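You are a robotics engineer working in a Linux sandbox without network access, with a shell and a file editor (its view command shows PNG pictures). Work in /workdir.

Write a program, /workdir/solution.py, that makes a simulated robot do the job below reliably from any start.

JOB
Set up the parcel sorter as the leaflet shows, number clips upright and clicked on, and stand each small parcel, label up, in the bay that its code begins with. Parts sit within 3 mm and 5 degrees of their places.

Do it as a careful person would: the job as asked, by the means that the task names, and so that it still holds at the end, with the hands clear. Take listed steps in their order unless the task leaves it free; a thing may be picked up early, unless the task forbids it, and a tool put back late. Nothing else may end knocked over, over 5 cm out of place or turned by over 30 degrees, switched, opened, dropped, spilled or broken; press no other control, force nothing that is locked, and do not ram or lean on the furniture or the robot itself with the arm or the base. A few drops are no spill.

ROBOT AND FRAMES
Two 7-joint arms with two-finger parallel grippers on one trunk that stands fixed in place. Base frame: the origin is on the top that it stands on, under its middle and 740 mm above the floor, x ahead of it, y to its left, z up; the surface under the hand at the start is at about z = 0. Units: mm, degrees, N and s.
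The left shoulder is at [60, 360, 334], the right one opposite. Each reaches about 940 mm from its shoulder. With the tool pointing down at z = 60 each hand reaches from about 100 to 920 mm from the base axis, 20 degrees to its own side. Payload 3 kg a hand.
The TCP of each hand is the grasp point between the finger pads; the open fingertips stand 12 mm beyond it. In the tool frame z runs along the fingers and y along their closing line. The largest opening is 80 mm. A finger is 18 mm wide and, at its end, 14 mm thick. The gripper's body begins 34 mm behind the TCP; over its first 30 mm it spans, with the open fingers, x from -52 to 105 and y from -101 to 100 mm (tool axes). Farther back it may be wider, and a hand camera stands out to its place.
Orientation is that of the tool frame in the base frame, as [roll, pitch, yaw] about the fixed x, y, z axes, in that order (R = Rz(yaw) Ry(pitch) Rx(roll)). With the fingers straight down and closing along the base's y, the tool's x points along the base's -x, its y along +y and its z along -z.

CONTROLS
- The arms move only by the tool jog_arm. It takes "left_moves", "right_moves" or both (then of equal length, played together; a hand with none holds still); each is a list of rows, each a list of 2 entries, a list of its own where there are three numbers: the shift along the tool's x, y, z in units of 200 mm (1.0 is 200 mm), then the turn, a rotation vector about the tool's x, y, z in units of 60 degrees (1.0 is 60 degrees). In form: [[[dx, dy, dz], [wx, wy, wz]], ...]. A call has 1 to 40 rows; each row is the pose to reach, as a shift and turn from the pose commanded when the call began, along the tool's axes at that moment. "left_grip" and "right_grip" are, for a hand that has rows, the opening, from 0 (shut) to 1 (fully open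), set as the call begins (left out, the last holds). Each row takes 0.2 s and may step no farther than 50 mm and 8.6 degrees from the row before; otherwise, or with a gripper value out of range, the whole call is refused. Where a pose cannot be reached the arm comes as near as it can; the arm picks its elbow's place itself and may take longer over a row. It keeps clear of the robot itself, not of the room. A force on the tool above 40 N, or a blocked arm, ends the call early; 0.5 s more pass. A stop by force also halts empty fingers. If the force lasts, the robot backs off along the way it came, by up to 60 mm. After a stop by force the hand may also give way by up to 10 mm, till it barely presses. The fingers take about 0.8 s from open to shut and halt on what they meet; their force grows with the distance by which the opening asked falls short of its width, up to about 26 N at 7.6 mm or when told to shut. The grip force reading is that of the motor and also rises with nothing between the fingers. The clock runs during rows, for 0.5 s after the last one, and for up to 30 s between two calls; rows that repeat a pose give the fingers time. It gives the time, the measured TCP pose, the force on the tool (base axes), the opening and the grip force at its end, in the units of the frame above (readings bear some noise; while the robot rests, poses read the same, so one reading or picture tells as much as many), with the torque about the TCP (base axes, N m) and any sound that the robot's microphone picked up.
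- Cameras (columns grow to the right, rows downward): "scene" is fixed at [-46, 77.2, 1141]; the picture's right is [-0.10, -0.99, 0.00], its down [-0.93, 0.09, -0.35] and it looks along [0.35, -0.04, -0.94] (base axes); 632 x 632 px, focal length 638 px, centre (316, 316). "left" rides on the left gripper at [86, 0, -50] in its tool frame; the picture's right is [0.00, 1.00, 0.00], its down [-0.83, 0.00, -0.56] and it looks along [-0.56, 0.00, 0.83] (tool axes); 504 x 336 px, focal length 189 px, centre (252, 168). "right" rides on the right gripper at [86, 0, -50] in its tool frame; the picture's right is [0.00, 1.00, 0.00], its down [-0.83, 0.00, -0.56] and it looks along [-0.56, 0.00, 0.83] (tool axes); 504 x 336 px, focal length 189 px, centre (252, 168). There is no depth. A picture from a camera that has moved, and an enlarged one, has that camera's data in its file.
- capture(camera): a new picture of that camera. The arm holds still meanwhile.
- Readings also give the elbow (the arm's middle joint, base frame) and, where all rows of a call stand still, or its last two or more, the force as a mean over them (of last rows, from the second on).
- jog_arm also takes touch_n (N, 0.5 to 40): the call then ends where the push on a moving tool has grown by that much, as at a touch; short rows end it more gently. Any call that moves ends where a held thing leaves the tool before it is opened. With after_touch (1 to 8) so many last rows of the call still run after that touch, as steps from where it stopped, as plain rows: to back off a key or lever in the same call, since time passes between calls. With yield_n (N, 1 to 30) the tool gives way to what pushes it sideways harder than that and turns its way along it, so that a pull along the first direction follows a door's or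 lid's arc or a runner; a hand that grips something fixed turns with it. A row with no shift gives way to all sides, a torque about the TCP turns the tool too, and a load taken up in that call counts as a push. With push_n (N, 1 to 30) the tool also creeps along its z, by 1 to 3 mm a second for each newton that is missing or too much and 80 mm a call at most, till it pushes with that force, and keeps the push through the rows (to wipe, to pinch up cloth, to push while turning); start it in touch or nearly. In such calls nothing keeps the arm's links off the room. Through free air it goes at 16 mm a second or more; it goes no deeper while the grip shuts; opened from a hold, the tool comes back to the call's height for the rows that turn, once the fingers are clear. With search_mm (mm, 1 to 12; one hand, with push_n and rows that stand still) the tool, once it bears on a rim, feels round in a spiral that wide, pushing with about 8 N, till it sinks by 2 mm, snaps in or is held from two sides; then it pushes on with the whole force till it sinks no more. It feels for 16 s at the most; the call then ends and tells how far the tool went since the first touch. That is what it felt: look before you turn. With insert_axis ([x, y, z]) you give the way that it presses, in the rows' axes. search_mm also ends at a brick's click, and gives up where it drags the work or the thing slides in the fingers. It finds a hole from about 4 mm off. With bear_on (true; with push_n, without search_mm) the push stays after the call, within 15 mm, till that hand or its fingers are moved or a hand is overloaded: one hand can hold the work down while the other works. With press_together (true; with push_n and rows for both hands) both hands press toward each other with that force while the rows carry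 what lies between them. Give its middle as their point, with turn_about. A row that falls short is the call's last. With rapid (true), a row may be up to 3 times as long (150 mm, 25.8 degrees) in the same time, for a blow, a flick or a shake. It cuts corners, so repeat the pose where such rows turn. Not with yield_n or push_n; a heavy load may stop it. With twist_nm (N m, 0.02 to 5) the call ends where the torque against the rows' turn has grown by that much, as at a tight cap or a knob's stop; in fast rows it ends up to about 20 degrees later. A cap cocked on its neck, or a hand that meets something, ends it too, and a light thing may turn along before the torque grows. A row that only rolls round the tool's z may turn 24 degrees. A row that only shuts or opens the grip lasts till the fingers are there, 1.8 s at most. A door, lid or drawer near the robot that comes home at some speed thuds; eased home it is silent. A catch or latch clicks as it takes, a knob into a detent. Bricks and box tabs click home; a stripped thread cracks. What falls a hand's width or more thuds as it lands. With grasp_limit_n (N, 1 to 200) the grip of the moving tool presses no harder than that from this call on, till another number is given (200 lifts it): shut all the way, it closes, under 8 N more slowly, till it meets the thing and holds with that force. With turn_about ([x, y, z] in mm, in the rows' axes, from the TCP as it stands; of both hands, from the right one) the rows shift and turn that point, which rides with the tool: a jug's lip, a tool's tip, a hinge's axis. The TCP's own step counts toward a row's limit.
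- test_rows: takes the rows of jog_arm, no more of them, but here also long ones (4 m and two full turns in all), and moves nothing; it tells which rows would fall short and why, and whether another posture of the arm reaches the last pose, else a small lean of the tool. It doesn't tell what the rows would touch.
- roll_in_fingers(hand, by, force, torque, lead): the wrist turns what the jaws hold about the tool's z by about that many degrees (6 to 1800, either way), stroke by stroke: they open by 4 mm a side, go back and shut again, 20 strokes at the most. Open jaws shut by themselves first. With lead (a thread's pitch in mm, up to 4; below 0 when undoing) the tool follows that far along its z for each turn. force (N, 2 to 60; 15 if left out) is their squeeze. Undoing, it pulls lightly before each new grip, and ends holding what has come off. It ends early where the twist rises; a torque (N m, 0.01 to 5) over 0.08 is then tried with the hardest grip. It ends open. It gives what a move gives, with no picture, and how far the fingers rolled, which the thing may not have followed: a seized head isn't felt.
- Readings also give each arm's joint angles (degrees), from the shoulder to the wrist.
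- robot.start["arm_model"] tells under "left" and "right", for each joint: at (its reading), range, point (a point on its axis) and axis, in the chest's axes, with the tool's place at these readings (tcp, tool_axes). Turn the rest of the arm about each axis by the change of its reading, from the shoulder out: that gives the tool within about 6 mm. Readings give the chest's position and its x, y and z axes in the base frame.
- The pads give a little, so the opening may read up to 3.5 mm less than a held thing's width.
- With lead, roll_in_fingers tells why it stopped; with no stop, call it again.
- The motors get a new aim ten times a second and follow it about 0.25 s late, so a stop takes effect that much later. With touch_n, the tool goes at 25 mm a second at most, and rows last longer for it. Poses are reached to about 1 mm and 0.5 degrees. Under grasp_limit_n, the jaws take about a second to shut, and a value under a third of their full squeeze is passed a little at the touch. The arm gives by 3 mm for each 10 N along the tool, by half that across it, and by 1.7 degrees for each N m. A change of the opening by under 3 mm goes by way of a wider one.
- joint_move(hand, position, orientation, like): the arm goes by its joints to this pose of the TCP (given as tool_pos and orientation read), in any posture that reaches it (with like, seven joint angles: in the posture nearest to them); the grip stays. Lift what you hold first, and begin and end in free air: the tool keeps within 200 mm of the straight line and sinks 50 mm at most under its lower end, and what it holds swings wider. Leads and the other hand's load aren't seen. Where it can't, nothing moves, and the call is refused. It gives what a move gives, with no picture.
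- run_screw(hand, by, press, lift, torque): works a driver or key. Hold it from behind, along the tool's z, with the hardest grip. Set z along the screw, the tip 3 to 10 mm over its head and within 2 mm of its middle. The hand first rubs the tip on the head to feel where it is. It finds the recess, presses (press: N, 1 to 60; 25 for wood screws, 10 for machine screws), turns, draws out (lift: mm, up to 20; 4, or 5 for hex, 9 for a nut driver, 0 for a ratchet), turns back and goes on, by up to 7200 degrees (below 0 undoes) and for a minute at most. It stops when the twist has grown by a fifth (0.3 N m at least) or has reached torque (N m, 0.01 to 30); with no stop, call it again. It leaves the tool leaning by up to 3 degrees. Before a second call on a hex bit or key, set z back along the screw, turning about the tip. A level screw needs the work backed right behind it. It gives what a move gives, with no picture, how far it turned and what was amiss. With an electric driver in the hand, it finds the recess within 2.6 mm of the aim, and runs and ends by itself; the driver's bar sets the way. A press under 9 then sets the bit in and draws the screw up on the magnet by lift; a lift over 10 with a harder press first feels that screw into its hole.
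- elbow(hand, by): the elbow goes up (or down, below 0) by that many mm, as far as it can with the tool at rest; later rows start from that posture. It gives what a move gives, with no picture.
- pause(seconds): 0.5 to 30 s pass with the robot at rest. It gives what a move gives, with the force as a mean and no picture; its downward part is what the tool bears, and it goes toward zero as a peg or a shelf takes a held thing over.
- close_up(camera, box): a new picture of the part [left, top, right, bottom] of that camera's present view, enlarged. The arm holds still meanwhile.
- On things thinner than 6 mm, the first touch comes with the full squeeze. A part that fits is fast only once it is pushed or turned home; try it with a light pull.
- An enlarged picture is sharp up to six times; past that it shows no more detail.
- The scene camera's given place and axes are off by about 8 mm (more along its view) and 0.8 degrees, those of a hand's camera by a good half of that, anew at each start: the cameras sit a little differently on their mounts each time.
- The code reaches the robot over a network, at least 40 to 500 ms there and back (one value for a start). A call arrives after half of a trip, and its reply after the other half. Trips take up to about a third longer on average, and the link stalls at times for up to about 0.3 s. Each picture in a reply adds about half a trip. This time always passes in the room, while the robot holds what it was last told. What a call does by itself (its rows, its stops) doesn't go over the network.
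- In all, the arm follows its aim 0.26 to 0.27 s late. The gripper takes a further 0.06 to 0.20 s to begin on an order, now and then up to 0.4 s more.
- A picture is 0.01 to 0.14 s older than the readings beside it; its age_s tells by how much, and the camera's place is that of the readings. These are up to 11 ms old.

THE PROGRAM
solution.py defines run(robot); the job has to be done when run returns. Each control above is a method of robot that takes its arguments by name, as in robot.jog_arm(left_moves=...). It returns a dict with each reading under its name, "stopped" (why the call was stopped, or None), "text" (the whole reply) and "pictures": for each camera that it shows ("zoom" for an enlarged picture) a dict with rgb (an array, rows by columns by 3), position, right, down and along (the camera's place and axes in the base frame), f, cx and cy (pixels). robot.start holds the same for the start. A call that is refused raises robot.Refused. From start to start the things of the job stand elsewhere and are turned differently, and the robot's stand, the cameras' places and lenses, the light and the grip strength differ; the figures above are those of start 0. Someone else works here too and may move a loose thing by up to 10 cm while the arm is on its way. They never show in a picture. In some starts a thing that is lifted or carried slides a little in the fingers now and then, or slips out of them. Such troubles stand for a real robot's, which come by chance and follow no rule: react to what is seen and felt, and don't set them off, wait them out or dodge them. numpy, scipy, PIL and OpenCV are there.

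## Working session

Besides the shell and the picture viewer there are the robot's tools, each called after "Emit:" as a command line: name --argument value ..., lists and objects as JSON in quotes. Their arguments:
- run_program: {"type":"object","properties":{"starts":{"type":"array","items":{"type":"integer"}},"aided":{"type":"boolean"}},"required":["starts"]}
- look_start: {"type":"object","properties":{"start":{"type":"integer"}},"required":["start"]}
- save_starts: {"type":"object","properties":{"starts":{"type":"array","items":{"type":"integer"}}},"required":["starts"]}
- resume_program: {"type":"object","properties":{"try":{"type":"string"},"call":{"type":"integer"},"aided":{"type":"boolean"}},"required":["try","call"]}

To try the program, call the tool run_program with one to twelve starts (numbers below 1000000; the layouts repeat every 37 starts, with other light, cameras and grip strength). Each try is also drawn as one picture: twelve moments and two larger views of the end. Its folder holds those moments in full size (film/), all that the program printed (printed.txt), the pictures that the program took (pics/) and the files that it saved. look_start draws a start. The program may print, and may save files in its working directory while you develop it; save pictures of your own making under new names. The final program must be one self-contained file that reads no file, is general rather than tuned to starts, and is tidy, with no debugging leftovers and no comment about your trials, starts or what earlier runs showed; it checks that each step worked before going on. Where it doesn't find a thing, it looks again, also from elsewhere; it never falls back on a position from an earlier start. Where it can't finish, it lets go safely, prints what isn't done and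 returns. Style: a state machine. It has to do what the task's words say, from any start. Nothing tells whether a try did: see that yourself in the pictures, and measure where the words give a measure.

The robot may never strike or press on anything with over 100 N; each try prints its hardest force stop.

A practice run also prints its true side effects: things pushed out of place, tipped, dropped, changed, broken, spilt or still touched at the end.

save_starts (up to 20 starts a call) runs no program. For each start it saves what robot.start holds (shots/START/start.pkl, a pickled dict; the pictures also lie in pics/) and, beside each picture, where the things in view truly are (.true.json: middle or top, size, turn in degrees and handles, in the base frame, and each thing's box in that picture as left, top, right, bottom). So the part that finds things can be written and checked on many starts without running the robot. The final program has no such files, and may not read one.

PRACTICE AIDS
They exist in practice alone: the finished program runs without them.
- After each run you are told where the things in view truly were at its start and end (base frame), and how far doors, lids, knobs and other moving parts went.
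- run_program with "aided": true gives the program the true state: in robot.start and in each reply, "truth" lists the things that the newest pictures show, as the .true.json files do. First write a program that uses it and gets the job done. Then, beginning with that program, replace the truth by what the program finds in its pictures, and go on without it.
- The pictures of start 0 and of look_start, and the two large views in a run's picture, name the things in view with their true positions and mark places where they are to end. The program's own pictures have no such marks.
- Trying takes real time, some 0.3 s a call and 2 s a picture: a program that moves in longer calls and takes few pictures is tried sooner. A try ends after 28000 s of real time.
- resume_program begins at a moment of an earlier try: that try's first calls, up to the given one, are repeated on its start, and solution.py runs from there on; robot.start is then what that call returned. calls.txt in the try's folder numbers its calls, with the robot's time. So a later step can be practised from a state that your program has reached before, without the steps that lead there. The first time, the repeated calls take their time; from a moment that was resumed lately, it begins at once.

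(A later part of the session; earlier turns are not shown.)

```bash
cd /workdir; wc -l src/*.py; ls; cat build.py ed.py
```

```text
   103 src/a_geometry.py
   155 src/b_kit.py
   128 src/c_arm.py
   186 src/d_hand.py
   160 src/e_planner.py
   369 src/e_transfer.py
   145 src/f_edges.py
   125 src/g_looks.py
    60 src/h_mover.py
   214 src/i_eyes.py
   174 src/j_skills.py
   176 src/k_job.py
  1995 total
S.pkl
__pycache__
arm.py
build.py
cal.py
core.py
data.py
dev_log.py
dev_q.py
dev_s.py
dev_survey.py
dev_x.py
digits.npy
ds.py
e.py
ed.py
ed2.py
fit.py
fit2.py
grid.py
ims.pkl
kin.py
lay.py
layouts.pkl
lib.py
mont.py
mont2.py
mount4.npy
mounts.pkl
p18.txt
p28.txt
pics
prof.py
pv.py
ref.py
runs
shots
show.py
sim.py
sim1.txt
sim2.txt
sim3.txt
solution.py
src
start0
stats.py
t.py
t2.py
tile.py
top.py
tr.sh
v
verdict.py
why.py
import glob,sys
src=''.join(open(f).read() for f in sorted(glob.glob('/workdir/src/[a-y]_*.py')))
extra=''.join(open(f).read() for f in sys.argv[1:])
open('/workdir/core.py','w').write(src)
open('/workdir/solution.py','w').write((src+extra).rstrip()+'\n')
def sub(f,a,b,c=1):
    f='/workdir/src/'+f if '/' not in f else f
    s=open(f).read(); assert a in s,(f,a); open(f,'w').write(s.replace(a,b,c))
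def between(f,a,b,new):
    """replace from a (inclusive) to b (exclusive)"""
    f='/workdir/src/'+f if '/' not in f else f
    s=open(f).read(); i=s.index(a); j=s.index(b,i+1) if b else len(s); open(f,'w').write(s[:i]+new+s[j:])
```

```bash
cd /workdir; cat src/a_geometry.py src/b_kit.py src/d_hand.py
```

```text
"""Sets up the parcel sorter: dividers, number clips and parcels, in the leaflet's order.

Lengths are in mm and angles in degrees. A pose is a 4 x 4 matrix, in the base frame unless
its name says otherwise. The state machine is the class Job at the end of the file.
"""
import itertools
from dataclasses import dataclass, field, replace
from functools import lru_cache

import cv2
import numpy as np
from scipy import ndimage, optimize
from scipy.spatial.transform import Rotation

# ---------------------------------------------------------------------------- geometry

X, Y, Z = range(3)
inverse = np.linalg.inv
norm = np.linalg.norm


def turn(axis, degrees):
    """Rotation matrices about a coordinate axis."""
    angle = np.radians(np.asarray(degrees, float))
    i, j = (axis + 1) % 3, (axis + 2) % 3
    matrix = np.zeros(angle.shape + (3, 3))
    matrix[..., axis, axis] = 1
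    matrix[..., i, i] = matrix[..., j, j] = np.cos(angle)
    matrix[..., j, i], matrix[..., i, j] = np.sin(angle), -np.sin(angle)
    return matrix


def pose(position=(0, 0, 0), rotation=np.eye(3)):
    matrix = np.zeros(np.shape(rotation)[:-2] + (4, 4))
    matrix[..., :3, :3], matrix[..., :3, 3], matrix[..., 3, 3] = rotation, position, 1
    return matrix


def flat(x, y, z, yaw=0.0):
    return pose((x, y, z), turn(Z, yaw))


def twist(six):
    """The pose of a shift followed by a rotation vector."""
    return pose(six[:3], Rotation.from_rotvec(six[3:], degrees=True).as_matrix())


def untwist(matrix):
    return np.r_[matrix[:3, 3], Rotation.from_matrix(matrix[:3, :3]).as_rotvec(degrees=True)]


def shifted(matrix, shift):
    return pose(shift) @ matrix


def raised(matrix, by):
    return shifted(matrix, (0, 0, by))


def apply(matrix, points):
    points = np.asarray(points, float)
    moved = np.atleast_2d(points) @ np.swapaxes(matrix[..., :3, :3], -1, -2) + matrix[..., None, :3, 3]
    return moved if points.ndim > 1 else moved[..., 0, :]


def yaw_of(matrix):
    return np.degrees(np.arctan2(matrix[1, 0], matrix[0, 0]))


def angle_between(a, b):
    return abs((a - b + 180) % 360 - 180)


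def difference(a, b):
    """Distance and angle between two poses."""
    six = untwist(inverse(a) @ b)
    return norm(six[:3]), norm(six[3:])


def corners(size):
    return np.array(list(itertools.product((-0.5, 0.5), repeat=3))) * size


def box_surface(low, high, step):
    lines = [np.linspace(a, b, int(np.ceil((b - a) / step)) + 1) for a, b in zip(low, high)]
    points = np.stack(np.meshgrid(*lines), -1).reshape(-1, 3)
    return points[(np.isclose(points, low) | np.isclose(points, high)).any(1)]


def lattice(x, y, step):
    """Level shifts of up to x and y either way."""
    lines = (np.arange(-(half // step), half // step + 1) * step for half in (x, y))
    return np.stack(np.meshgrid(*lines, [0]), -1).reshape(-1, 3)


class Setback(Exception):
    """A step did not work; the state machine looks again and tries anew."""


class Slip(Setback):
    """A part has fallen out of the fingers."""


# ---------------------------------------------------------------------------- the kit

# The tray's frame lies on the table under its middle, x towards the far wall and y to the left.
FLOOR, WALL_TOP, PEG_TOP, WALL_FACE = 5.8, 42.0, 52.0, 68.6
BAYS = {n: np.array([35.5 if n < 4 else -35.5, 105.0 * (1 - (n - 1) % 3)]) for n in range(1, 7)}
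PEGS = {n: np.array([77.2 * np.sign(x), y + 28]) for n, (x, y) in BAYS.items()}
SLOTS = (157.5, 52.5, -52.5, -157.5)
PARCEL_SIZES = {1: (89, 53, 62), 2: (83, 49, 72), 3: (91, 48, 55),
                4: (85, 54, 68), 5: (81, 51, 58), 6: (88, 50, 76)}
PARCEL_SPACING = {2: 1.0, 5: -1.0}  # these stand a little outwards, to leave room for a finger between them
LEAFLET_SIZE, LEAFLET_LEAN = (193, 420, 265), 63.0

# Fixed things, in the tray's frame: x from, x to, y from, y to, height.
TRAY_BLOCKS = [(-84, 84, -196, 196, FLOOR), (WALL_FACE, 84, -172, 172, WALL_TOP), (-84, -WALL_FACE, -172, 172, WALL_TOP)]
TRAY_BLOCKS += [(x - 3, x + 3, y - 6, y + 6, PEG_TOP) for x, y in PEGS.values()]
HOLDER_BLOCKS = [(-66, 37, 208, 372, 14), (141, 170, -42, 42, 14)]
OTHER_KIT_BLOCKS = [(-92, 70, 412, 560, 37), (-80, 255, 572, 680, 30), (-110, 440, 680, 1400, 90),
                    (190, 440, 730, 1400, 280)]
WALL_BLOCKS = [(435, 900, -1500, 2000, 2000), (-900, 900, -1500, -985, 2000)]
# The camera mast, in the base frame.
MAST_BLOCKS = [(-120, 76, -26, 26, 113), (-38, 38, -38, 38, 113), (-50, 50, -32, 32, 50), (-32, 32, -50, 50, 50),
               (-130, 24, -18, 18, 2000)]


@dataclass(eq=False)
class Part:
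    """A loose part. Its frame is at its middle, x along its length and z through its top."""
    kind: str
    number: int
    step: int  # of the leaflet
    size: np.ndarray
    place: np.ndarray  # where it belongs, in the tray's frame
    stored: np.ndarray = None  # where its holder is, in the tray's frame
    pose: np.ndarray = None  # where it was last seen or put
    last_place: np.ndarray = None  # where to look first when its pose is not known
    done: bool = False
    setbacks: int = 0
    transfers: int = 0
    failures: list = field(default_factory=list)  # the hands and tool poses that did not work

    def __str__(self):
        return f"{self.kind} {self.number}" if self.number else self.kind

    @property
    def is_divider(self):
        return self.kind.endswith("divider")

    @property
    def upright(self):
        return self.pose[Z, Z] > 0.9

    def forget(self, near):
        self.pose, self.last_place = None, near[:3, 3] * (1, 1, 0)

    def fits(self, tray):
        """Whether it is in its place, with some tolerance left over for the error of measuring."""
        misses = [difference(self.pose, place) for place in self.places(tray, 0)] if self.pose is not None else []
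        return any(distance < 2.4 and angle < 4 for distance, angle in misses)

    def misgivings(self, hand, tool):
        """A cost for trying again what did not work before."""
        return 4.0 * sum(hand is failed and max(difference(tool, at)) < 22 for failed, at in self.failures)

    def places(self, tray, spacing=1):
        """The poses in which it is to be fitted; a divider may go in either way round."""
        outwards = spacing * PARCEL_SPACING.get(self.number, 0) * (self.kind == "parcel")
        return [tray @ flat(outwards, 0, 0) @ self.place @ flat(0, 0, 0, yaw) for yaw in (0, 180)[:1 + self.is_divider]]


def kit_parts():
    """All parts, in the order of the leaflet."""
    def part(kind, number, step, size, xy, foot, yaw, stored=None):
        return Part(kind, number, step, np.array(size, float), flat(*xy, foot + size[Z] / 2, yaw), stored)

    parts = [part("short divider", k + 1, 2, (148, 5, 36), (0, y), FLOOR, 0, flat(-15, 233 + 38 * k, 22))
             for k, y in enumerate(SLOTS)]
    parts.append(part("long divider", 0, 3, (344, 5, 36), (0, 0), FLOOR, 90, flat(155, 0, 22, 90)))
    parts += [part("clip", n, 4, (28, 17, 20), xy, WALL_TOP, -90) for n, xy in PEGS.items()]
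    parts += [part("parcel", n, 5 + (n > 3), PARCEL_SIZES[n], xy, FLOOR, -90) for n, xy in BAYS.items()]
    return parts


class Obstacles:
    """Upright blocks standing on the table. A block's front may lean back."""

    def __init__(self):
        self.blocks = np.zeros((0, 9))

    def add(self, frame, x0, x1, y0, y1, top, lean=90):
        middle = apply(frame, ((x0 + x1) / 2, (y0 + y1) / 2, 0))[:2]
        directions = [function(np.radians(angle)) for angle in (yaw_of(frame), lean) for function in (np.cos, np.sin)]
        self.blocks = np.vstack([self.blocks, (*middle, (x1 - x0) / 2, (y1 - y0) / 2, top, *directions)])
        return self

    def add_box(self, frame, size):
        level = frame[:3, np.argmin(np.abs(frame[Z, :3]))]
        upright = flat(0, 0, 0, np.degrees(np.arctan2(level[Y], level[X])))
        points = apply(inverse(upright) @ frame, corners(size))
        low, high = points.min(0), points.max(0)
        return self.add(upright, low[X], high[X], low[Y], high[Y], high[Z])

    def add_columns(self, hands):
        """The arms' own bases, which a carried part must pass."""
        for hand, yaw in itertools.product(hands, (0, 45)):
            self.add(flat(*hand.arm.shoulder[:2], 0, yaw), -62, 62, -62, 62, 400)
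            self.add(flat(*hand.arm.shoulder[:2], 0), -155, 75, -95, 95, 20)
        return self

    def clearance(self, points, radii=0.0, enough=30.0):
        """The least gap between the blocks and each set of spheres, counted up to enough."""
        def gaps(at, blocks):
            middle_x, middle_y, half_x, half_y, top, cos, sin, cos_lean, sin_lean = blocks.T
            dx, dy, z = at[..., X, None] - middle_x, at[..., Y, None] - middle_y, at[..., Z, None]
            x, y = dx * cos + dy * sin, dy * cos - dx * sin
            sides = np.maximum(np.maximum(x - half_x, z * cos_lean - (x + half_x) * sin_lean), np.abs(y) - half_y)
            return np.maximum(sides, z - top)

        low, high = points.reshape(-1, 3).min(0), points.reshape(-1, 3).max(0)
        reach = np.max(radii) + enough
        near = gaps(np.r_[(low + high)[:2] / 2, low[Z]], self.blocks) < norm((high - low)[:2]) / 2 + reach
        blocks = self.blocks[near & (self.blocks[:, 4] > low[Z] - reach)]
        return np.minimum((gaps(points, blocks).min(-1, initial=reach) - radii).min(-1), enough)


class World:
    """What is known about the bench."""

    def __init__(self):
        self.tray = None
        self.leaflet = None  # its frame is on the table at the middle of its front edge, x backwards
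        self.parts = kit_parts()
        self.surveyed = False

    def obstacles(self, without=(), give=0):
        """All that is in a hand's way, with the leaflet pushed back by give."""
        found = Obstacles()
        for block in MAST_BLOCKS:
            found.add(pose(), *block)
        if self.tray is None:
            return found.add(pose(), -200, 2000, -2000, 2000, 100).add(pose(), 440, 2000, -2000, 2000, 290)
        for block in TRAY_BLOCKS + HOLDER_BLOCKS + OTHER_KIT_BLOCKS + WALL_BLOCKS:
            found.add(self.tray, *block)
        depth, width, height = LEAFLET_SIZE
        if self.leaflet is None:
            found.add(self.tray, 165, 440, -330, 330, height + 10, LEAFLET_LEAN)
        else:
            found.add(self.leaflet, give, depth + give, -width / 2, width / 2, height, LEAFLET_LEAN)
        if not self.surveyed:
            found.add(self.tray, -500, 440, -1000, 700, 85)
        for part in self.parts:
            if part.pose is not None and part not in without:
                found.add_box(part.pose, part.size)
        return found


# ---------------------------------------------------------------------------- hands and cameras

class Picture:
    """A picture with the place of the camera that took it."""

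    def __init__(self, data, hand, fingers=()):
        axes = Rotation.from_matrix(np.transpose([data["right"], data["down"], data["along"]])).as_matrix()
        self.rgb = cv2.GaussianBlur(np.asarray(data["rgb"], np.float32), (0, 0), 0.6) * np.float32(hand.balance)
        self.hand, self.stated = hand, pose(data["position"], axes)
        self.camera = self.stated @ hand.mount
        self.focal, self.centre = data["f"], np.array([data["cx"], data["cy"]]) - 0.5
        self.size = np.array(self.rgb.shape[1::-1])
        self.free = np.ones(self.rgb.shape[:2], np.uint8)
        for finger in fingers:
            cv2.fillConvexPoly(self.free, cv2.convexHull(self.project(finger).astype(np.int32)), 0)
        self.free = cv2.erode(self.free, np.ones((7, 7)), borderValue=0)

    def project(self, points):
        local = (np.asarray(points) - self.camera[:3, 3]) @ self.camera[:3, :3]
        return local[..., :2] / np.maximum(local[..., 2:], 1e-3) * self.focal + self.centre

    def ray(self, pixels):
        plane = (np.asarray(pixels) - self.centre) / self.focal
        return np.concatenate([plane, np.ones_like(plane[..., :1])], -1) @ self.camera[:3, :3].T

    def at_height(self, pixels, height):
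        ray = self.ray(pixels)
        return self.camera[:3, 3] + ray * (height - self.camera[Z, 3]) / np.minimum(ray[..., 2:], -1e-3)

    def scale(self, at):
        """Pixels to the mm at a pose."""
        return self.focal / max((at[:3, 3] - self.camera[:3, 3]) @ self.camera[:3, Z], 50)

    def colours(self, pixels):
        if not pixels.size:
            return np.zeros(pixels.shape[:-1] + (3,))
        return cv2.remap(self.rgb, np.float32(pixels), None, cv2.INTER_LINEAR, borderMode=cv2.BORDER_REPLICATE)

    def clear(self, pixels):
        """Whether pixels lie in the picture and beside the hand's own fingers."""
        columns, rows = np.moveaxis(np.clip(pixels + 0.5, 0, self.size - 1).astype(int), -1, 0)
        return self.free[rows, columns] > 0

    def shows(self, points):
        return self.clear(self.project(points))

    def white_balance(self):
        """Gains that turn the bench, which fills most of a wide picture, grey."""
        colours = self.rgb[self.free > 0] + 1
        colours = colours[(colours.mean(1) > np.median(colours)) & (colours.max(1) < 250)]
        return 1 / np.median(colours / colours.mean(1, keepdims=True), 0)


class Hand:
    """One arm's controls and latest readings."""

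    def __init__(self, robot, name, readings):
        self.robot, self.name, self.readings = robot, name, readings
        self.arm = Arm(robot.start["arm_model"][name], robot.start["chest position"])
        self.aim = self.tool  # the commanded pose, from which jog rows count
        self.mount = pose()  # how the camera sits, against its stated place
        self.balance = np.ones(3)  # gains that undo the camera's colour cast
        self.view = self.picture(robot.start["pictures"][name])
        self.stated_lens = inverse(self.tool) @ self.view.stated
        self.parked = None  # its park, while it waits out of the way
        self.part, self.held = None, None  # what it holds, and that part's pose in the tool's frame
        self.held_width = None
        self.pops = []  # where it was when a clip was heard to come loose

    def tool_in(self, readings):
        rotation = Rotation.from_euler("xyz", readings[f"{self.name}_orientation"], degrees=True)
        return pose(readings[f"{self.name}_tool_pos"], rotation.as_matrix())

    @property
    def tool(self):
        return self.tool_in(self.readings)

    @property
    def joints(self):
        return np.array(self.readings[f"{self.name}_joint angles"], float)

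    @property
    def width(self):
        return self.readings[f"{self.name}_width"]

    @property
    def force(self):
        return np.array(self.readings[f"{self.name}_ft_force"], float)

    @property
    def moment(self):
        return 1000 * np.array(self.readings[f"{self.name}_moment"], float)  # N mm

    @property
    def lens(self):
        """The camera's pose in the tool's frame."""
        return self.stated_lens @ self.mount

    @property
    def load(self):
        """Points on the held part, in the tool's frame."""
        if self.part is None:
            return np.zeros((0, 3))
        return apply(self.held, box_surface(-self.part.size / 2, self.part.size / 2, 22))

    def take_note(self, reply):
        """Keeps a move's readings, and notices a clip coming loose or a part falling out of the fingers."""
        self.readings.update(reply)
        if "pop" in str(reply.get("heard")):
            self.pops.append(self.tool)
        part = self.part
        if part and self.width < min(self.held_width, min(part.size)) - 2.5:
            part.forget(self.tool)
            self.part = None
            raise Slip(f"{part} slipped out of the fingers")

    def arrived(self, goal, tolerance=4):
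        return max(difference(self.tool, goal)) < tolerance

    def within_reach(self, tool):
        return norm(apply(tool, (0, 0, -Arm.TOOL)) - self.arm.shoulder) < 805

    def rows(self, goal, step, hold=0):
        six = untwist(inverse(self.aim) @ goal)
        count = int(np.ceil(max(norm(six[:3]) / step, norm(six[3:]) / 8, 1)))
        shares = [k / count for k in range(1, count + 1)] + [1] * hold
        return {f"{self.name}_moves": [[list(six[:3] * s / 200), list(six[3:] * s / 60)] for s in shares]}

    def jog(self, goal, step=30, hold=0, opening=None, **options):
        """Moves straight to a pose, and returns the reply."""
        if opening is not None:
            options[f"{self.name}_grip"] = float(np.clip(opening / FULLY_OPEN, 0, 1))
        reply = self.robot.jog_arm(**self.rows(goal, step, hold), **options)
        start, self.aim, self.parked = self.aim, goal, None
        if reply["stopped"]:
            way, got = untwist(inverse(start) @ goal), (inverse(start) @ self.tool_in(reply))[:3, 3]
            self.aim = start @ twist(way * np.clip(got @ way[:3] / max(way[:3] @ way[:3], 1e-6), 0, 1))
        self.take_note(reply)
        return reply

    def grip(self, opening, **options):
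        return self.jog(self.aim, opening=opening, **options)

    def open(self):
        if self.width < FULLY_OPEN - 2:
            self.grip(FULLY_OPEN)

    def swing(self, joints, halvings=3):
        """Goes by the joints to a posture, in shorter legs if need be, and tells whether the robot agreed to."""
        for leg in self.arm.legs(self.joints, joints):
            goal = self.arm.tool(leg)
            angles = Rotation.from_matrix(goal[:3, :3]).as_euler("xyz", degrees=True)
            try:
                reply = self.robot.joint_move(hand=self.name, position=goal[:3, 3].tolist(),
                                              orientation=angles.tolist(), like=leg.tolist())
            except self.robot.Refused:
                if halvings and all(self.swing(stop, halvings - 1) for stop in ((self.joints + leg) / 2, leg)):
                    continue
                return False
            self.aim, self.parked = self.tool_in(reply) if reply["stopped"] else goal, None
            self.take_note(reply)
            if not self.arrived(goal, 6):
                raise Setback(f"the {self.name} arm did not get where it was sent")
        return True

    def picture(self, data):
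        fingers = apply(self.tool, finger_points(self.width))
        return Picture(data, self, (fingers[::2], fingers[1::2]))

    def view_from(self, tool, error=np.eye(4)):
        """A stand-in for the wide picture that the camera would take with the tool at a pose."""
        self.view.camera = tool @ self.lens @ error
        return self.view

    def photograph(self, points=None):
        """A picture by the hand's camera, enlarged round the points if there are any."""
        if points is None:
            return self.picture(self.robot.capture(camera=self.name)["pictures"][self.name])
        view = self.view_from(self.tool)
        pixels = np.clip(view.project(points), 0, view.size)
        box = view.size * np.clip((np.ptp(pixels, axis=0) / view.size).max(), 1 / 6, 1)
        low = np.clip((pixels.min(0) + pixels.max(0) - box) / 2, 0, view.size - box)
        box = [int(round(edge)) for edge in (*low, *(low + box))]
        return self.picture(self.robot.close_up(camera=self.name, box=box)["pictures"]["zoom"])
```

```bash
cd /workdir; cat src/j_skills.py src/k_job.py
```

```text
# ---------------------------------------------------------------------------- handling parts

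IN_GRIP = np.array([1, 0, 1, 0, 1, 0])  # the shifts and turns of a part that shut fingers leave free
# Sideways trials in the tool's frame when a part meets a rim on its way in.
FEELERS = ((0, 0), (1.5, 0), (-1.5, 0), (0, 1.2), (0, -1.2), (3, 0), (-3, 0))
SPRING = 16.0  # the fingers open by this much for a moment whenever they let go
SLOT_DEPTH, PEG_HEIGHT = WALL_TOP - FLOOR, PEG_TOP - WALL_TOP


class Skills:
    """Takes, pushes and fits parts, checking each step."""

    def __init__(self, eyes):
        self.eyes, self.mover, self.world = eyes, eyes.mover, eyes.world
        self.first_sight = None  # how the camera showed the held part before any slide

    def reach(self, transfer):
        """Checks that the part is still there and brings the fingers down to it."""
        part, stance, hand = transfer.part, transfer.pick, transfer.pick.hand
        hand.open()
        self.mover.go(stance)
        expected = part.pose
        if not self.eyes.confirm(hand, part) or max(difference(part.pose, expected)) > 5:
            raise Setback(f"{part} is not where it was")
        tool = part.pose @ inverse(expected) @ stance.tool
        hand.jog(raised(tool, stance.lift), hold=3, opening=stance.opening)
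        nudges = 3 if transfer.give else 0  # the leaflet slides back in jerks
        for height in (3, 0):
            while hand.jog(raised(tool, height), step=5, touch_n=12 if transfer.give else 5)["stopped"]:
                nudges -= 1
                if nudges < 0 or norm(hand.force) > 6:
                    raise Setback(f"the hand met something on its way to {part}")
        if not hand.arrived(tool):
            raise Setback(f"the {hand.name} arm does not reach {part}")
        return tool

    def push(self, transfer):
        stance, hand = transfer.pick, transfer.pick.hand
        way = transfer.put.tool[:3, 3] - stance.tool[:3, 3]
        hand.jog(shifted(self.reach(transfer), way), step=5, touch_n=8)
        hand.jog(shifted(hand.aim, -4 * way / norm(way)))
        hand.jog(raised(hand.aim, stance.lift), step=12)
        transfer.part.pose = transfer.goal

    def take(self, transfer):
        part, grasp, hand = transfer.part, transfer.grasp, transfer.pick.hand
        tool = self.reach(transfer)
        hand.grip(0)
        if abs(hand.width + 1 - grasp.width) > (3 if grasp.exact else 10):
            raise Setback(f"the fingers did not shut on {part}")
        miss = untwist(inverse(hand.tool) @ tool)
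        hand.part, hand.held, hand.held_width = part, twist(miss * IN_GRIP) @ inverse(grasp.tool), hand.width
        self.first_sight = self.eyes.held_pose(hand, hand.held)
        if difference(self.first_sight, hand.held)[0] > 3:
            hand.held = self.first_sight
        hand.jog(raised(hand.aim, transfer.pick.lift), step=12)

    def follow_slide(self, hand):
        """Looks whether the part has slid in the fingers, and allows for it."""
        sight = self.eyes.held_pose(hand, self.first_sight)
        slide = untwist(sight @ inverse(self.first_sight)) * IN_GRIP
        if np.abs(slide).max() > 1.5:
            hand.held, self.first_sight = twist(slide) @ hand.held, sight

    def put(self, stance, goal, final):
        """Carries the held part to the goal and leaves it there."""
        hand, part = stance.hand, stance.hand.part
        self.mover.go(stance)
        fit = self.stand if not final or part.kind == "parcel" else self.slot_in if part.is_divider else self.click_on
        feeler = 0
        for _ in range(len(FEELERS) + 2 if final else 3):
            self.follow_slide(hand)
            tool = goal @ inverse(hand.held) @ pose((*FEELERS[feeler % len(FEELERS)], 0))
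            berth = self.berth(hand, tool) if final and part.kind == "parcel" else np.zeros(3)
            if berth.any():
                self.approach(hand, tool, 5)
            if fit(hand, shifted(tool, berth)):
                self.let_go(hand, 0 if berth.any() else stance.opening, stance.lift, -berth)
                part.pose = goal
                return
            feeler += not self.feel_end(hand)
            hand.jog(raised(hand.aim, 10))
        raise Setback(f"{part} does not go into its place")

    def berth(self, hand, tool):
        """The shift towards the tray's wall at which a parcel can be let go without a finger pushing its neighbour."""
        tray, part = self.world.tray, hand.part
        gap = self.world.obstacles([part]).clearance(apply(tool, finger_points(hand.width + SPRING)))
        x = (inverse(tray) @ tool @ hand.held)[X, 3]
        return tray[:3, X] * np.sign(x) * np.clip(-gap, 0, max(0, WALL_FACE - abs(x) - part.size[Y] / 2 - 1))

    def approach(self, hand, tool, height):
        """Brings the held part to a height over its place, unless it touches something first."""
        level = max(hand.aim[Z, 3] - tool[Z, 3], height)
        hand.jog(raised(tool, level))
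        if level > height + 1:
            hand.jog(raised(tool, height), step=5, touch_n=3)

    def sink(self, hand, bottom, push, tilt=np.inf):
        """Goes down in short steps, giving way sideways. Tells whether the part bore on something on the way."""
        while hand.aim[Z, 3] > bottom:
            sideways = hand.force * (1, 1, 0)
            if hand.jog(shifted(hand.aim, 0.15 * sideways * (norm(sideways) > 2.5) - (0, 0, 2.5)), hold=2)["stopped"]:
                raise Setback(f"the {hand.name} arm does not move smoothly here")
            if hand.force[Z] > push or abs(hand.moment @ hand.tool[:3, Y]) > tilt:
                return True
        return False

    def stand(self, hand, tool):
        """Stands the held part on the table or the tray's floor, afresh if it comes down off its mark."""
        loose = hand.part.is_divider  # it has to be pressed level, and may have slid in the fingers unseen
        self.approach(hand, tool, 14 if loose else 5)
        for again in range(4):
            if again:
                hand.jog(raised(tool, 2))
            self.sink(hand, tool[Z, 3] - 12, 7 if loose else 2.5)
            miss = hand.tool[:3, 3] - tool[:3, 3]
            if miss[Z] > 3 or norm(miss[:2]) < 0.8 or loose:
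                break
        return miss[Z] < (8.5 if loose else 3)

    def slot_in(self, hand, tool):
        """Lowers a divider into its slots, with a light touch where its ends enter them."""
        self.approach(hand, tool, SLOT_DEPTH + 6)
        if not self.sink(hand, tool[Z, 3] + SLOT_DEPTH - 7, 4, tilt=160):
            self.sink(hand, tool[Z, 3] - 12, 8)
        return hand.tool[Z, 3] < tool[Z, 3] + 9

    def feel_end(self, hand):
        """If one end of a short divider bears on a wall, that end is farther out than was thought."""
        force = hand.force
        bearing = hand.tool[:3, 3] + np.cross(force, hand.moment) / max(force @ force, 1)
        along = apply(inverse(hand.tool @ hand.held), bearing)[X]
        caught = hand.part.kind == "short divider" and abs(along) > 30
        if caught:
            hand.held = hand.held @ pose((1.6 * np.sign(along), 0, 0))
        return caught

    def click_on(self, hand, tool):
        """Presses a clip on its peg, and tells whether it was heard to snap home."""
        self.approach(hand, tool, PEG_HEIGHT + 5)
        if self.sink(hand, tool[Z, 3] + PEG_HEIGHT - 2, 9) and hand.tool[Z, 3] > tool[Z, 3] + PEG_HEIGHT - 1.5:
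            return False
        hand.pops.clear()
        heard, seat = "", raised(hand.aim, tool[Z, 3] - hand.aim[Z, 3])
        for height in (4.5, 1.5, -2.5):
            reply = hand.jog(raised(seat, height), step=1.5, touch_n=20)
            heard += str(reply.get("heard"))
            if reply["stopped"]:
                break
        return "snap" in heard

    def let_go(self, hand, opening, lift, slide=np.zeros(3)):
        """Opens the fingers, slides the part with one of them if need be, and draws the hand up."""
        kept = 8 * (hand.part.kind == "clip")  # a clip stays pressed down, or the fingers might lift it again
        hand.jog(raised(hand.aim, np.clip(hand.force[Z] - kept, 0, 15) * 0.25))
        hand.grip(max(opening, hand.width + 4), hold=2)
        hand.part = None
        if slide.any():
            play = slide / norm(slide) * (hand.width - hand.held_width) / 2
            hand.jog(shifted(hand.aim, slide + play), step=2)
            hand.jog(shifted(hand.aim, -play))
        hand.jog(raised(hand.aim, 4))
        hand.jog(raised(hand.aim, lift - 4), step=12)
        hand.open()

    def set_down(self, hand):
        """Leaves the held part on whatever lies below it."""
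        part = hand.part
        hand.jog(raised(hand.aim, 14 - hand.aim[Z, 3]), step=12, touch_n=4)
        part.forget(hand.tool)
        self.let_go(hand, hand.width + 10, 80)


# ---------------------------------------------------------------------------- the job

PATIENCE = 8  # setbacks with one part before it is given up


class Job:
    """The state machine. Each state is a method that returns the next state."""

    def __init__(self, robot):
        readings = dict(robot.start)
        self.hands = [Hand(robot, name, readings) for name in ("left", "right")]
        self.world = World()
        navigator = Navigator(self.world, self.hands)
        self.planner, self.mover = Planner(navigator), Mover(navigator)
        self.eyes = Eyes(self.mover)
        self.skills = Skills(self.eyes)
        self.part, self.transfer = None, None
        self.false_starts, self.inspections = 0, 0

    def run(self):
        state = self.raise_hands
        while state:
            try:
                state = state()
            except Setback as setback:
                print(f"Setback: {setback}.")
                state = self.after_slip if isinstance(setback, Slip) else self.after_setback(state)
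        for part in self.world.parts:
            if not part.done:
                print(f"Not done: {part}.")

    def after_setback(self, state):
        if state == self.finish:
            return None
        if self.part is None:
            self.false_starts += 1
            return self.raise_hands if self.false_starts < 3 else self.finish
        self.part.setbacks += 1
        if state in (self.take, self.push, self.put):
            stance = self.transfer.put if state == self.put else self.transfer.pick
            self.transfer.part.failures.append((stance.hand, stance.tool))
            return self.recover
        return {self.recover: self.give_way, self.give_way: self.look_again}.get(state, self.choose)

    def raise_hands(self):
        for hand in self.hands:
            hand.jog(raised(hand.aim, max(1, 380 - hand.aim[Z, 3])), step=45)
        return self.find_tray

    def find_tray(self):
        self.eyes.find_tray()
        return self.calibrate

    def calibrate(self):
        for hand in sorted(self.hands, key=lambda hand: hand.parked is not None):
            self.eyes.photograph_tray(hand)
        self.eyes.calibrate()
        return self.survey

    def survey(self):
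        self.eyes.find_leaflet()
        self.eyes.survey(self.world.parts, ZONES)
        self.world.surveyed = True
        return self.choose

    def choose(self):
        """Picks the next part of the leaflet's first unfinished step."""
        self.heed_pops()
        to_do = [part for part in self.world.parts if not part.done and part.setbacks < PATIENCE]
        if not to_do:
            return self.inspect
        self.part = next((part for part in to_do if part.pose is None), None)
        if self.part:
            return self.find_part
        step = sorted((part for part in to_do if part.step == to_do[0].step), key=lambda part: part.setbacks // 3)
        self.part = next((part for part in step if not self.planner.shut_in(part, step)), step[0])
        return self.plan

    def heed_pops(self):
        """A clip that was heard to come loose has to be put on again."""
        for hand, clip in itertools.product(self.hands, self.world.parts):
            if clip.kind == "clip" and clip.done and any(difference(clip.pose, at)[0] < 90 for at in hand.pops):
                print(f"Setback: {clip} may have come loose.")
                clip.done = False
        for hand in self.hands:
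            hand.pops.clear()

    def find_part(self):
        self.eyes.find_again(self.part)
        if self.part.pose is None:
            self.part.setbacks += 3
            raise Setback(f"{self.part} is not to be seen")
        return self.choose

    def plan(self):
        shut_in = self.planner.shut_in(self.part, [part for part in self.world.parts if not part.done])
        self.transfer = (shut_in and self.planner.clear_away(shut_in[0])) or self.planner.plan(self.part)
        self.part.transfers += 1
        if self.transfer is None or self.part.transfers > 3 * PATIENCE:
            self.part.setbacks += 2
            raise Setback(f"there is no way to move {self.part}")
        return self.take if self.transfer.grasp else self.push

    def push(self):
        self.skills.push(self.transfer)
        return self.check

    def take(self):
        self.skills.take(self.transfer)
        return self.put

    def put(self):
        self.skills.put(self.transfer.put, self.transfer.goal, self.transfer.final)
        return self.check

    def check(self):
        """Looks at the part that was just left, and at the leaflet if that was eased back."""
        transfer, part, hand = self.transfer, self.transfer.part, self.transfer.pick.hand
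        hand.open()
        if not self.eyes.confirm(hand, part):
            self.eyes.measure([part])
        part.done = transfer.final and part.fits(self.world.tray)
        if transfer.give:
            self.eyes.find_leaflet()
        if transfer.final and not part.done:
            raise Setback(f"{part} does not sit as it should")
        return self.choose

    def recover(self):
        """Takes a part that is still held back to where it came from, or draws the empty hand up."""
        transfer, part, hand = self.transfer, self.transfer.part, self.transfer.pick.hand
        if hand.part:
            self.skills.put(transfer.pick, part.pose, final=False)
            if part.is_divider:
                part.forget(part.pose)
        else:
            hand.grip(max(hand.width, transfer.pick.opening), hold=2)
            hand.jog(raised(hand.aim, max(1, transfer.pick.hover[Z, 3] - hand.aim[Z, 3])), step=12)
        return self.look_again

    def after_slip(self):
        hand = self.transfer.pick.hand
        hand.jog(raised(hand.aim, max(1, 130 - hand.aim[Z, 3])), step=12)
        return self.look_again

    def give_way(self):
        hand = self.transfer.pick.hand
        if hand.part:
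            self.skills.set_down(hand)
        return self.look_again

    def look_again(self):
        self.transfer.pick.hand.open()
        part = self.transfer.part
        self.eyes.recheck(part.last_place if part.pose is None else part.pose[:3, 3])
        return self.choose

    def inspect(self):
        """Measures all clips and parcels in the tray once more; any that is amiss is done again."""
        self.inspections += 1
        fitted = [part for part in self.world.parts if part.done and not part.is_divider]
        if self.inspections > 3:
            return self.finish
        self.eyes.measure(fitted)
        for part in fitted:
            part.done = part.fits(self.world.tray)
        return self.finish if all(part.done for part in fitted) else self.choose

    def finish(self):
        for hand in self.hands:
            self.mover.park(hand, PARKS[0])
        return None


def run(robot):
    Job(robot).run()
```

```bash
cd /workdir; cat src/i_eyes.py
```

```text
# ---------------------------------------------------------------------------- looking

# Places to look at for loose parts, in the tray's frame; the likeliest come first.
ZONES = [(120, 370), (-30, 100), (0, -430), (-30, -170), (260, -380), (260, 330), (-150, 420), (-100, -680),
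         (200, -680), (-220, -200), (-220, 150), (120, 0)]
TRAY_SPREAD, MOUNT_SPREAD = (20, 20, 2), (4, 4, 5, 0.5, 0.5, 0.5)  # how far off they may be before calibration


class Eyes:
    """Finds things with the hands' cameras and notes them in the world."""

    def __init__(self, mover):
        self.mover, self.navigator, self.world, self.hands = mover, mover.navigator, mover.world, mover.hands
        self.tray_pictures = []

    def wide_picture(self, hand):
        picture = hand.photograph()
        gains = picture.white_balance()
        picture.rgb *= np.float32(gains)
        hand.balance = hand.balance * gains
        return picture

    def find_tray(self):
        edges = tray_edges()
        for y, heading in ((-145, 0), (200, 0), (-450, 0), (-145, 60), (200, -60), (-450, 60)):
            hand = self.mover.overlook(np.array([300, y, 0]), 560, heading)
            if hand is None:
                continue
            picture = self.wide_picture(hand)
            poses = [flat(300, y, 0, yaw) for yaw in ((-4, 0, 4) if heading == 0 else range(-20, 21, 4))]
            for at in edges.only(*edges.groups, every=2).scan(picture, poses, lattice(110, 420, 4), 3.2, keep=1):
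                at = edges.settle(picture, at, 8)
                if sum(score > SURE for score in edges.agreement(picture, at).values()) >= 5:
                    self.world.tray = at
                    self.tray_pictures.append(picture)
                    return
        raise Setback("the tray is not to be seen")

    def photograph_tray(self, hand):
        """Takes pictures of the tray's digits from the sides that tell most about camera and tray."""
        tray = self.world.tray
        digits = np.array([(*xy, FLOOR) for xy in BAYS.values()])

        def information(viewpoint):
            def pixels(numbers):
                view = hand.view_from(hand.arm.tool(viewpoint.joints), twist(numbers[3:]))
                return view.project(apply(tray @ flat(*numbers[:2], 0, numbers[2]), digits))

            seen = pixels(np.zeros(9))
            slopes = np.array([(pixels(step / 100) - seen)[hand.view.clear(seen)].ravel() * 100 for step in np.eye(9)])
            return slopes @ slopes.T / 0.1 ** 2

        gains = {viewpoint: information(viewpoint) for y, distance in itertools.product((-130, 0, 130), (240, 420))
                 for viewpoint in self.navigator.viewpoints(hand, apply(tray, (0, y, 0)), distance, slopes=(85, 60))}
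        known = np.diag(np.array(TRAY_SPREAD + MOUNT_SPREAD, float) ** -2)
        for count in range(4):
            viewpoint = self.mover.visit(gains, lambda v: 0.15 * v.strain - np.linalg.slogdet(known + gains[v])[1])
            if viewpoint is None:
                raise Setback(f"the {hand.name} camera cannot be brought over the tray")
            known = known + gains.pop(viewpoint)
            if count == 0:
                self.wide_picture(hand)
            self.tray_pictures.append(hand.photograph(apply(tray, corners((120, 260, 12)))))

    def calibrate(self):
        """Works out how the cameras sit on their mounts, and where exactly the tray is."""
        edges, start = tray_edges(), self.world.tray

        def unpack(numbers):
            mounts = {hand: twist(numbers[3 + 6 * k:9 + 6 * k]) for k, hand in enumerate(self.hands)}
            return start @ flat(numbers[0], numbers[1], 0, numbers[2]), mounts

        def place(numbers, picture):
            tray, mounts = unpack(numbers)
            return picture.camera @ inverse(picture.stated @ mounts[picture.hand]) @ tray

        numbers = edges.align(self.tray_pictures, place, TRAY_SPREAD + MOUNT_SPREAD * 2, 14)
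        scores = [s for p in self.tray_pictures for s in edges.agreement(p, place(numbers, p)).values()]
        if np.median(scores) < 0.85:
            raise Setback("the pictures of the tray do not agree")
        self.world.tray, mounts = unpack(numbers)
        for hand in self.hands:
            hand.mount = mounts[hand]

    def find_leaflet(self):
        edges, expected = leaflet_edges(), self.world.tray @ flat(215, 0, 0)
        poses = [expected @ flat(0, 0, 0, yaw) for yaw in range(-14, 15, 2)]
        for heading in (0, 50, -50):
            hand = self.mover.overlook(apply(expected, (30, 0, 60)), 480, heading, slope=70)
            if hand is None:
                continue
            picture = self.wide_picture(hand)
            for at in edges.scan(picture, poses, lattice(60, 110, 4), 3.5):
                at = edges.settle(picture, at, 6)
                if sum(score > 0.8 for score in edges.agreement(picture, at).values()) >= 2:
                    self.world.leaflet = at
                    return
        raise Setback("the leaflet is not to be seen")

    def find_stored(self, hand, parts):
        """Looks for dividers in their holders."""
        expected = [self.world.tray @ part.stored for part in parts]
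        picture = hand.photograph(np.vstack([apply(at, corners(part.size + 50)) for at, part in zip(expected, parts)]))
        for part, near in zip(parts, expected):
            edges = part_edges(part)
            poses = [near @ flat(0, 0, 0, yaw) for yaw in (-2, 0, 2)]
            for at in edges.scan(picture, poses, lattice(16, 16, 2), 2, keep=1):
                at = edges.settle(picture, at, 3)
                if belief(part, [picture], at) > SURE:
                    along, across, *_, askew = untwist(inverse(near) @ at)
                    in_slot = abs(across) < 6 and abs(askew) < 3
                    part.pose = near @ pose((along * (abs(along) > 1.5), 0, 0)) if in_slot else at

    def explained(self, picture, pixel):
        """Whether a pixel shows a known part, the leaflet, the other kit or a wall."""
        world, known = self.world, Obstacles()
        for block in OTHER_KIT_BLOCKS + WALL_BLOCKS:
            known.add(world.tray, *block)
        for part in world.parts:
            if part.pose is not None and not part.is_divider:
                known.add_box(part.pose, part.size)
        if world.leaflet is not None:
            depth, width, height = LEAFLET_SIZE
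            known.add(world.leaflet, 10, depth, 10 - width / 2, width / 2 - 10, height, LEAFLET_LEAN)
        sight = np.array([picture.at_height(pixel, height) for height in range(12, 280, 6)])
        return known.clearance(sight) < 1

    def search(self, hand):
        """Looks for all missing clips and parcels from where the hand is."""
        wide = self.wide_picture(hand)
        for number in COLOURS:
            for pixel, area in sorted(colour_spots(wide, number), key=lambda spot: -spot[1]):
                missing = [p for p in self.world.parts if p.pose is None and p.number == number and not p.is_divider]
                middle = wide.at_height(pixel, 35)
                area /= wide.scale(pose(middle)) ** 2
                if not missing or not 130 < area < 9000 or self.explained(wide, pixel):
                    continue
                zoom = hand.photograph(middle + corners((150, 150, 30)))
                self.identify(zoom, zoom.project(middle), missing)

    def identify(self, zoom, pixel, parts):
        spots = [spot for spot in colour_spots(zoom, parts[0].number) if norm(spot[0] - pixel) < 50]
        if spots:
            pixel = max(spots, key=lambda spot: spot[1])[0]
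        for part in parts:
            at, score = recognise(part, zoom, pixel)
            if score > SURE and "digit" in part_edges(part).agreement(zoom, at):
                part.pose = at
                return

    def survey(self, wanted, zones, heading=0, distance=520):
        """Looks at zones of the bench until the wanted parts are found."""
        world = self.world
        for zone in zones:
            if all(part.pose is not None for part in wanted):
                return
            hand = self.mover.overlook(apply(world.tray, (*zone, 0)), distance, heading)
            if hand is None:
                continue
            for kind in ("short divider", "long divider"):
                parts = [part for part in world.parts if part.kind == kind and part.pose is None]
                if parts and norm(parts[0].stored[:2, 3] - zone) < 230:
                    self.find_stored(hand, parts)
            self.search(hand)

    def find_again(self, part):
        """Looks for a part round its last place first, then all over the bench from other sides."""
        if part.last_place is not None:
            for heading in (0, 90, -90):
                self.survey([part], [apply(inverse(self.world.tray), part.last_place)[:2]], heading, 380)
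        self.survey([part], ZONES, (70, -70, 0)[part.setbacks % 3], 420)

    def measure(self, parts):
        """Measures parts anew from above; a part that no view bears out is forgotten."""
        missed = []
        for heading in (0, 90, -90):
            hand = parts and self.mover.overlook(np.mean([part.pose[:3, 3] for part in parts], 0), 400, heading)
            if hand:
                parts = missed = [part for part in parts if not self.confirm(hand, part)]
        for part in missed:
            part.forget(part.pose)

    def recheck(self, place):
        """Measures the loose parts round a place where something went amiss."""
        self.measure([part for part in self.world.parts
                      if not part.done and part.pose is not None and norm(part.pose[:2, 3] - place[:2]) < 190])

    def confirm(self, hand, part):
        """Tells whether the hand's camera shows the part close to its pose, and refines that."""
        picture = hand.photograph(apply(part.pose, corners(part.size + 16)))
        seen = marks(part).settle(picture, part.pose, 5)
        if part.is_divider:  # its slots hold it more exactly than its rim shows it
            return (marks(part).agreement(picture, seen).get("rim", 0) > 0.35
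                    and np.abs(untwist(inverse(part.pose) @ seen)[[1, 5]]).max() < 5)
        sure = belief(part, [picture], seen) > SURE
        part.pose = seen if sure else part.pose
        return sure

    def held_pose(self, hand, expected):
        """Where the picture shows the held part in the tool's frame. A divider is edge-on, and shows nothing."""
        part, tool = hand.part, hand.tool
        if part.is_divider:
            return expected
        picture = hand.photograph(apply(tool @ expected, corners(part.size + 24)))
        for reach in (4, 10):
            def place(six, _=None):
                return tool @ twist(six) @ expected

            at = place(marks(part).align([picture], place, (reach, 0.7, reach, 1, 2 * reach, 1), reach))
            if belief(part, [picture], at) > SURE:
                return inverse(tool) @ at
        return expected
```

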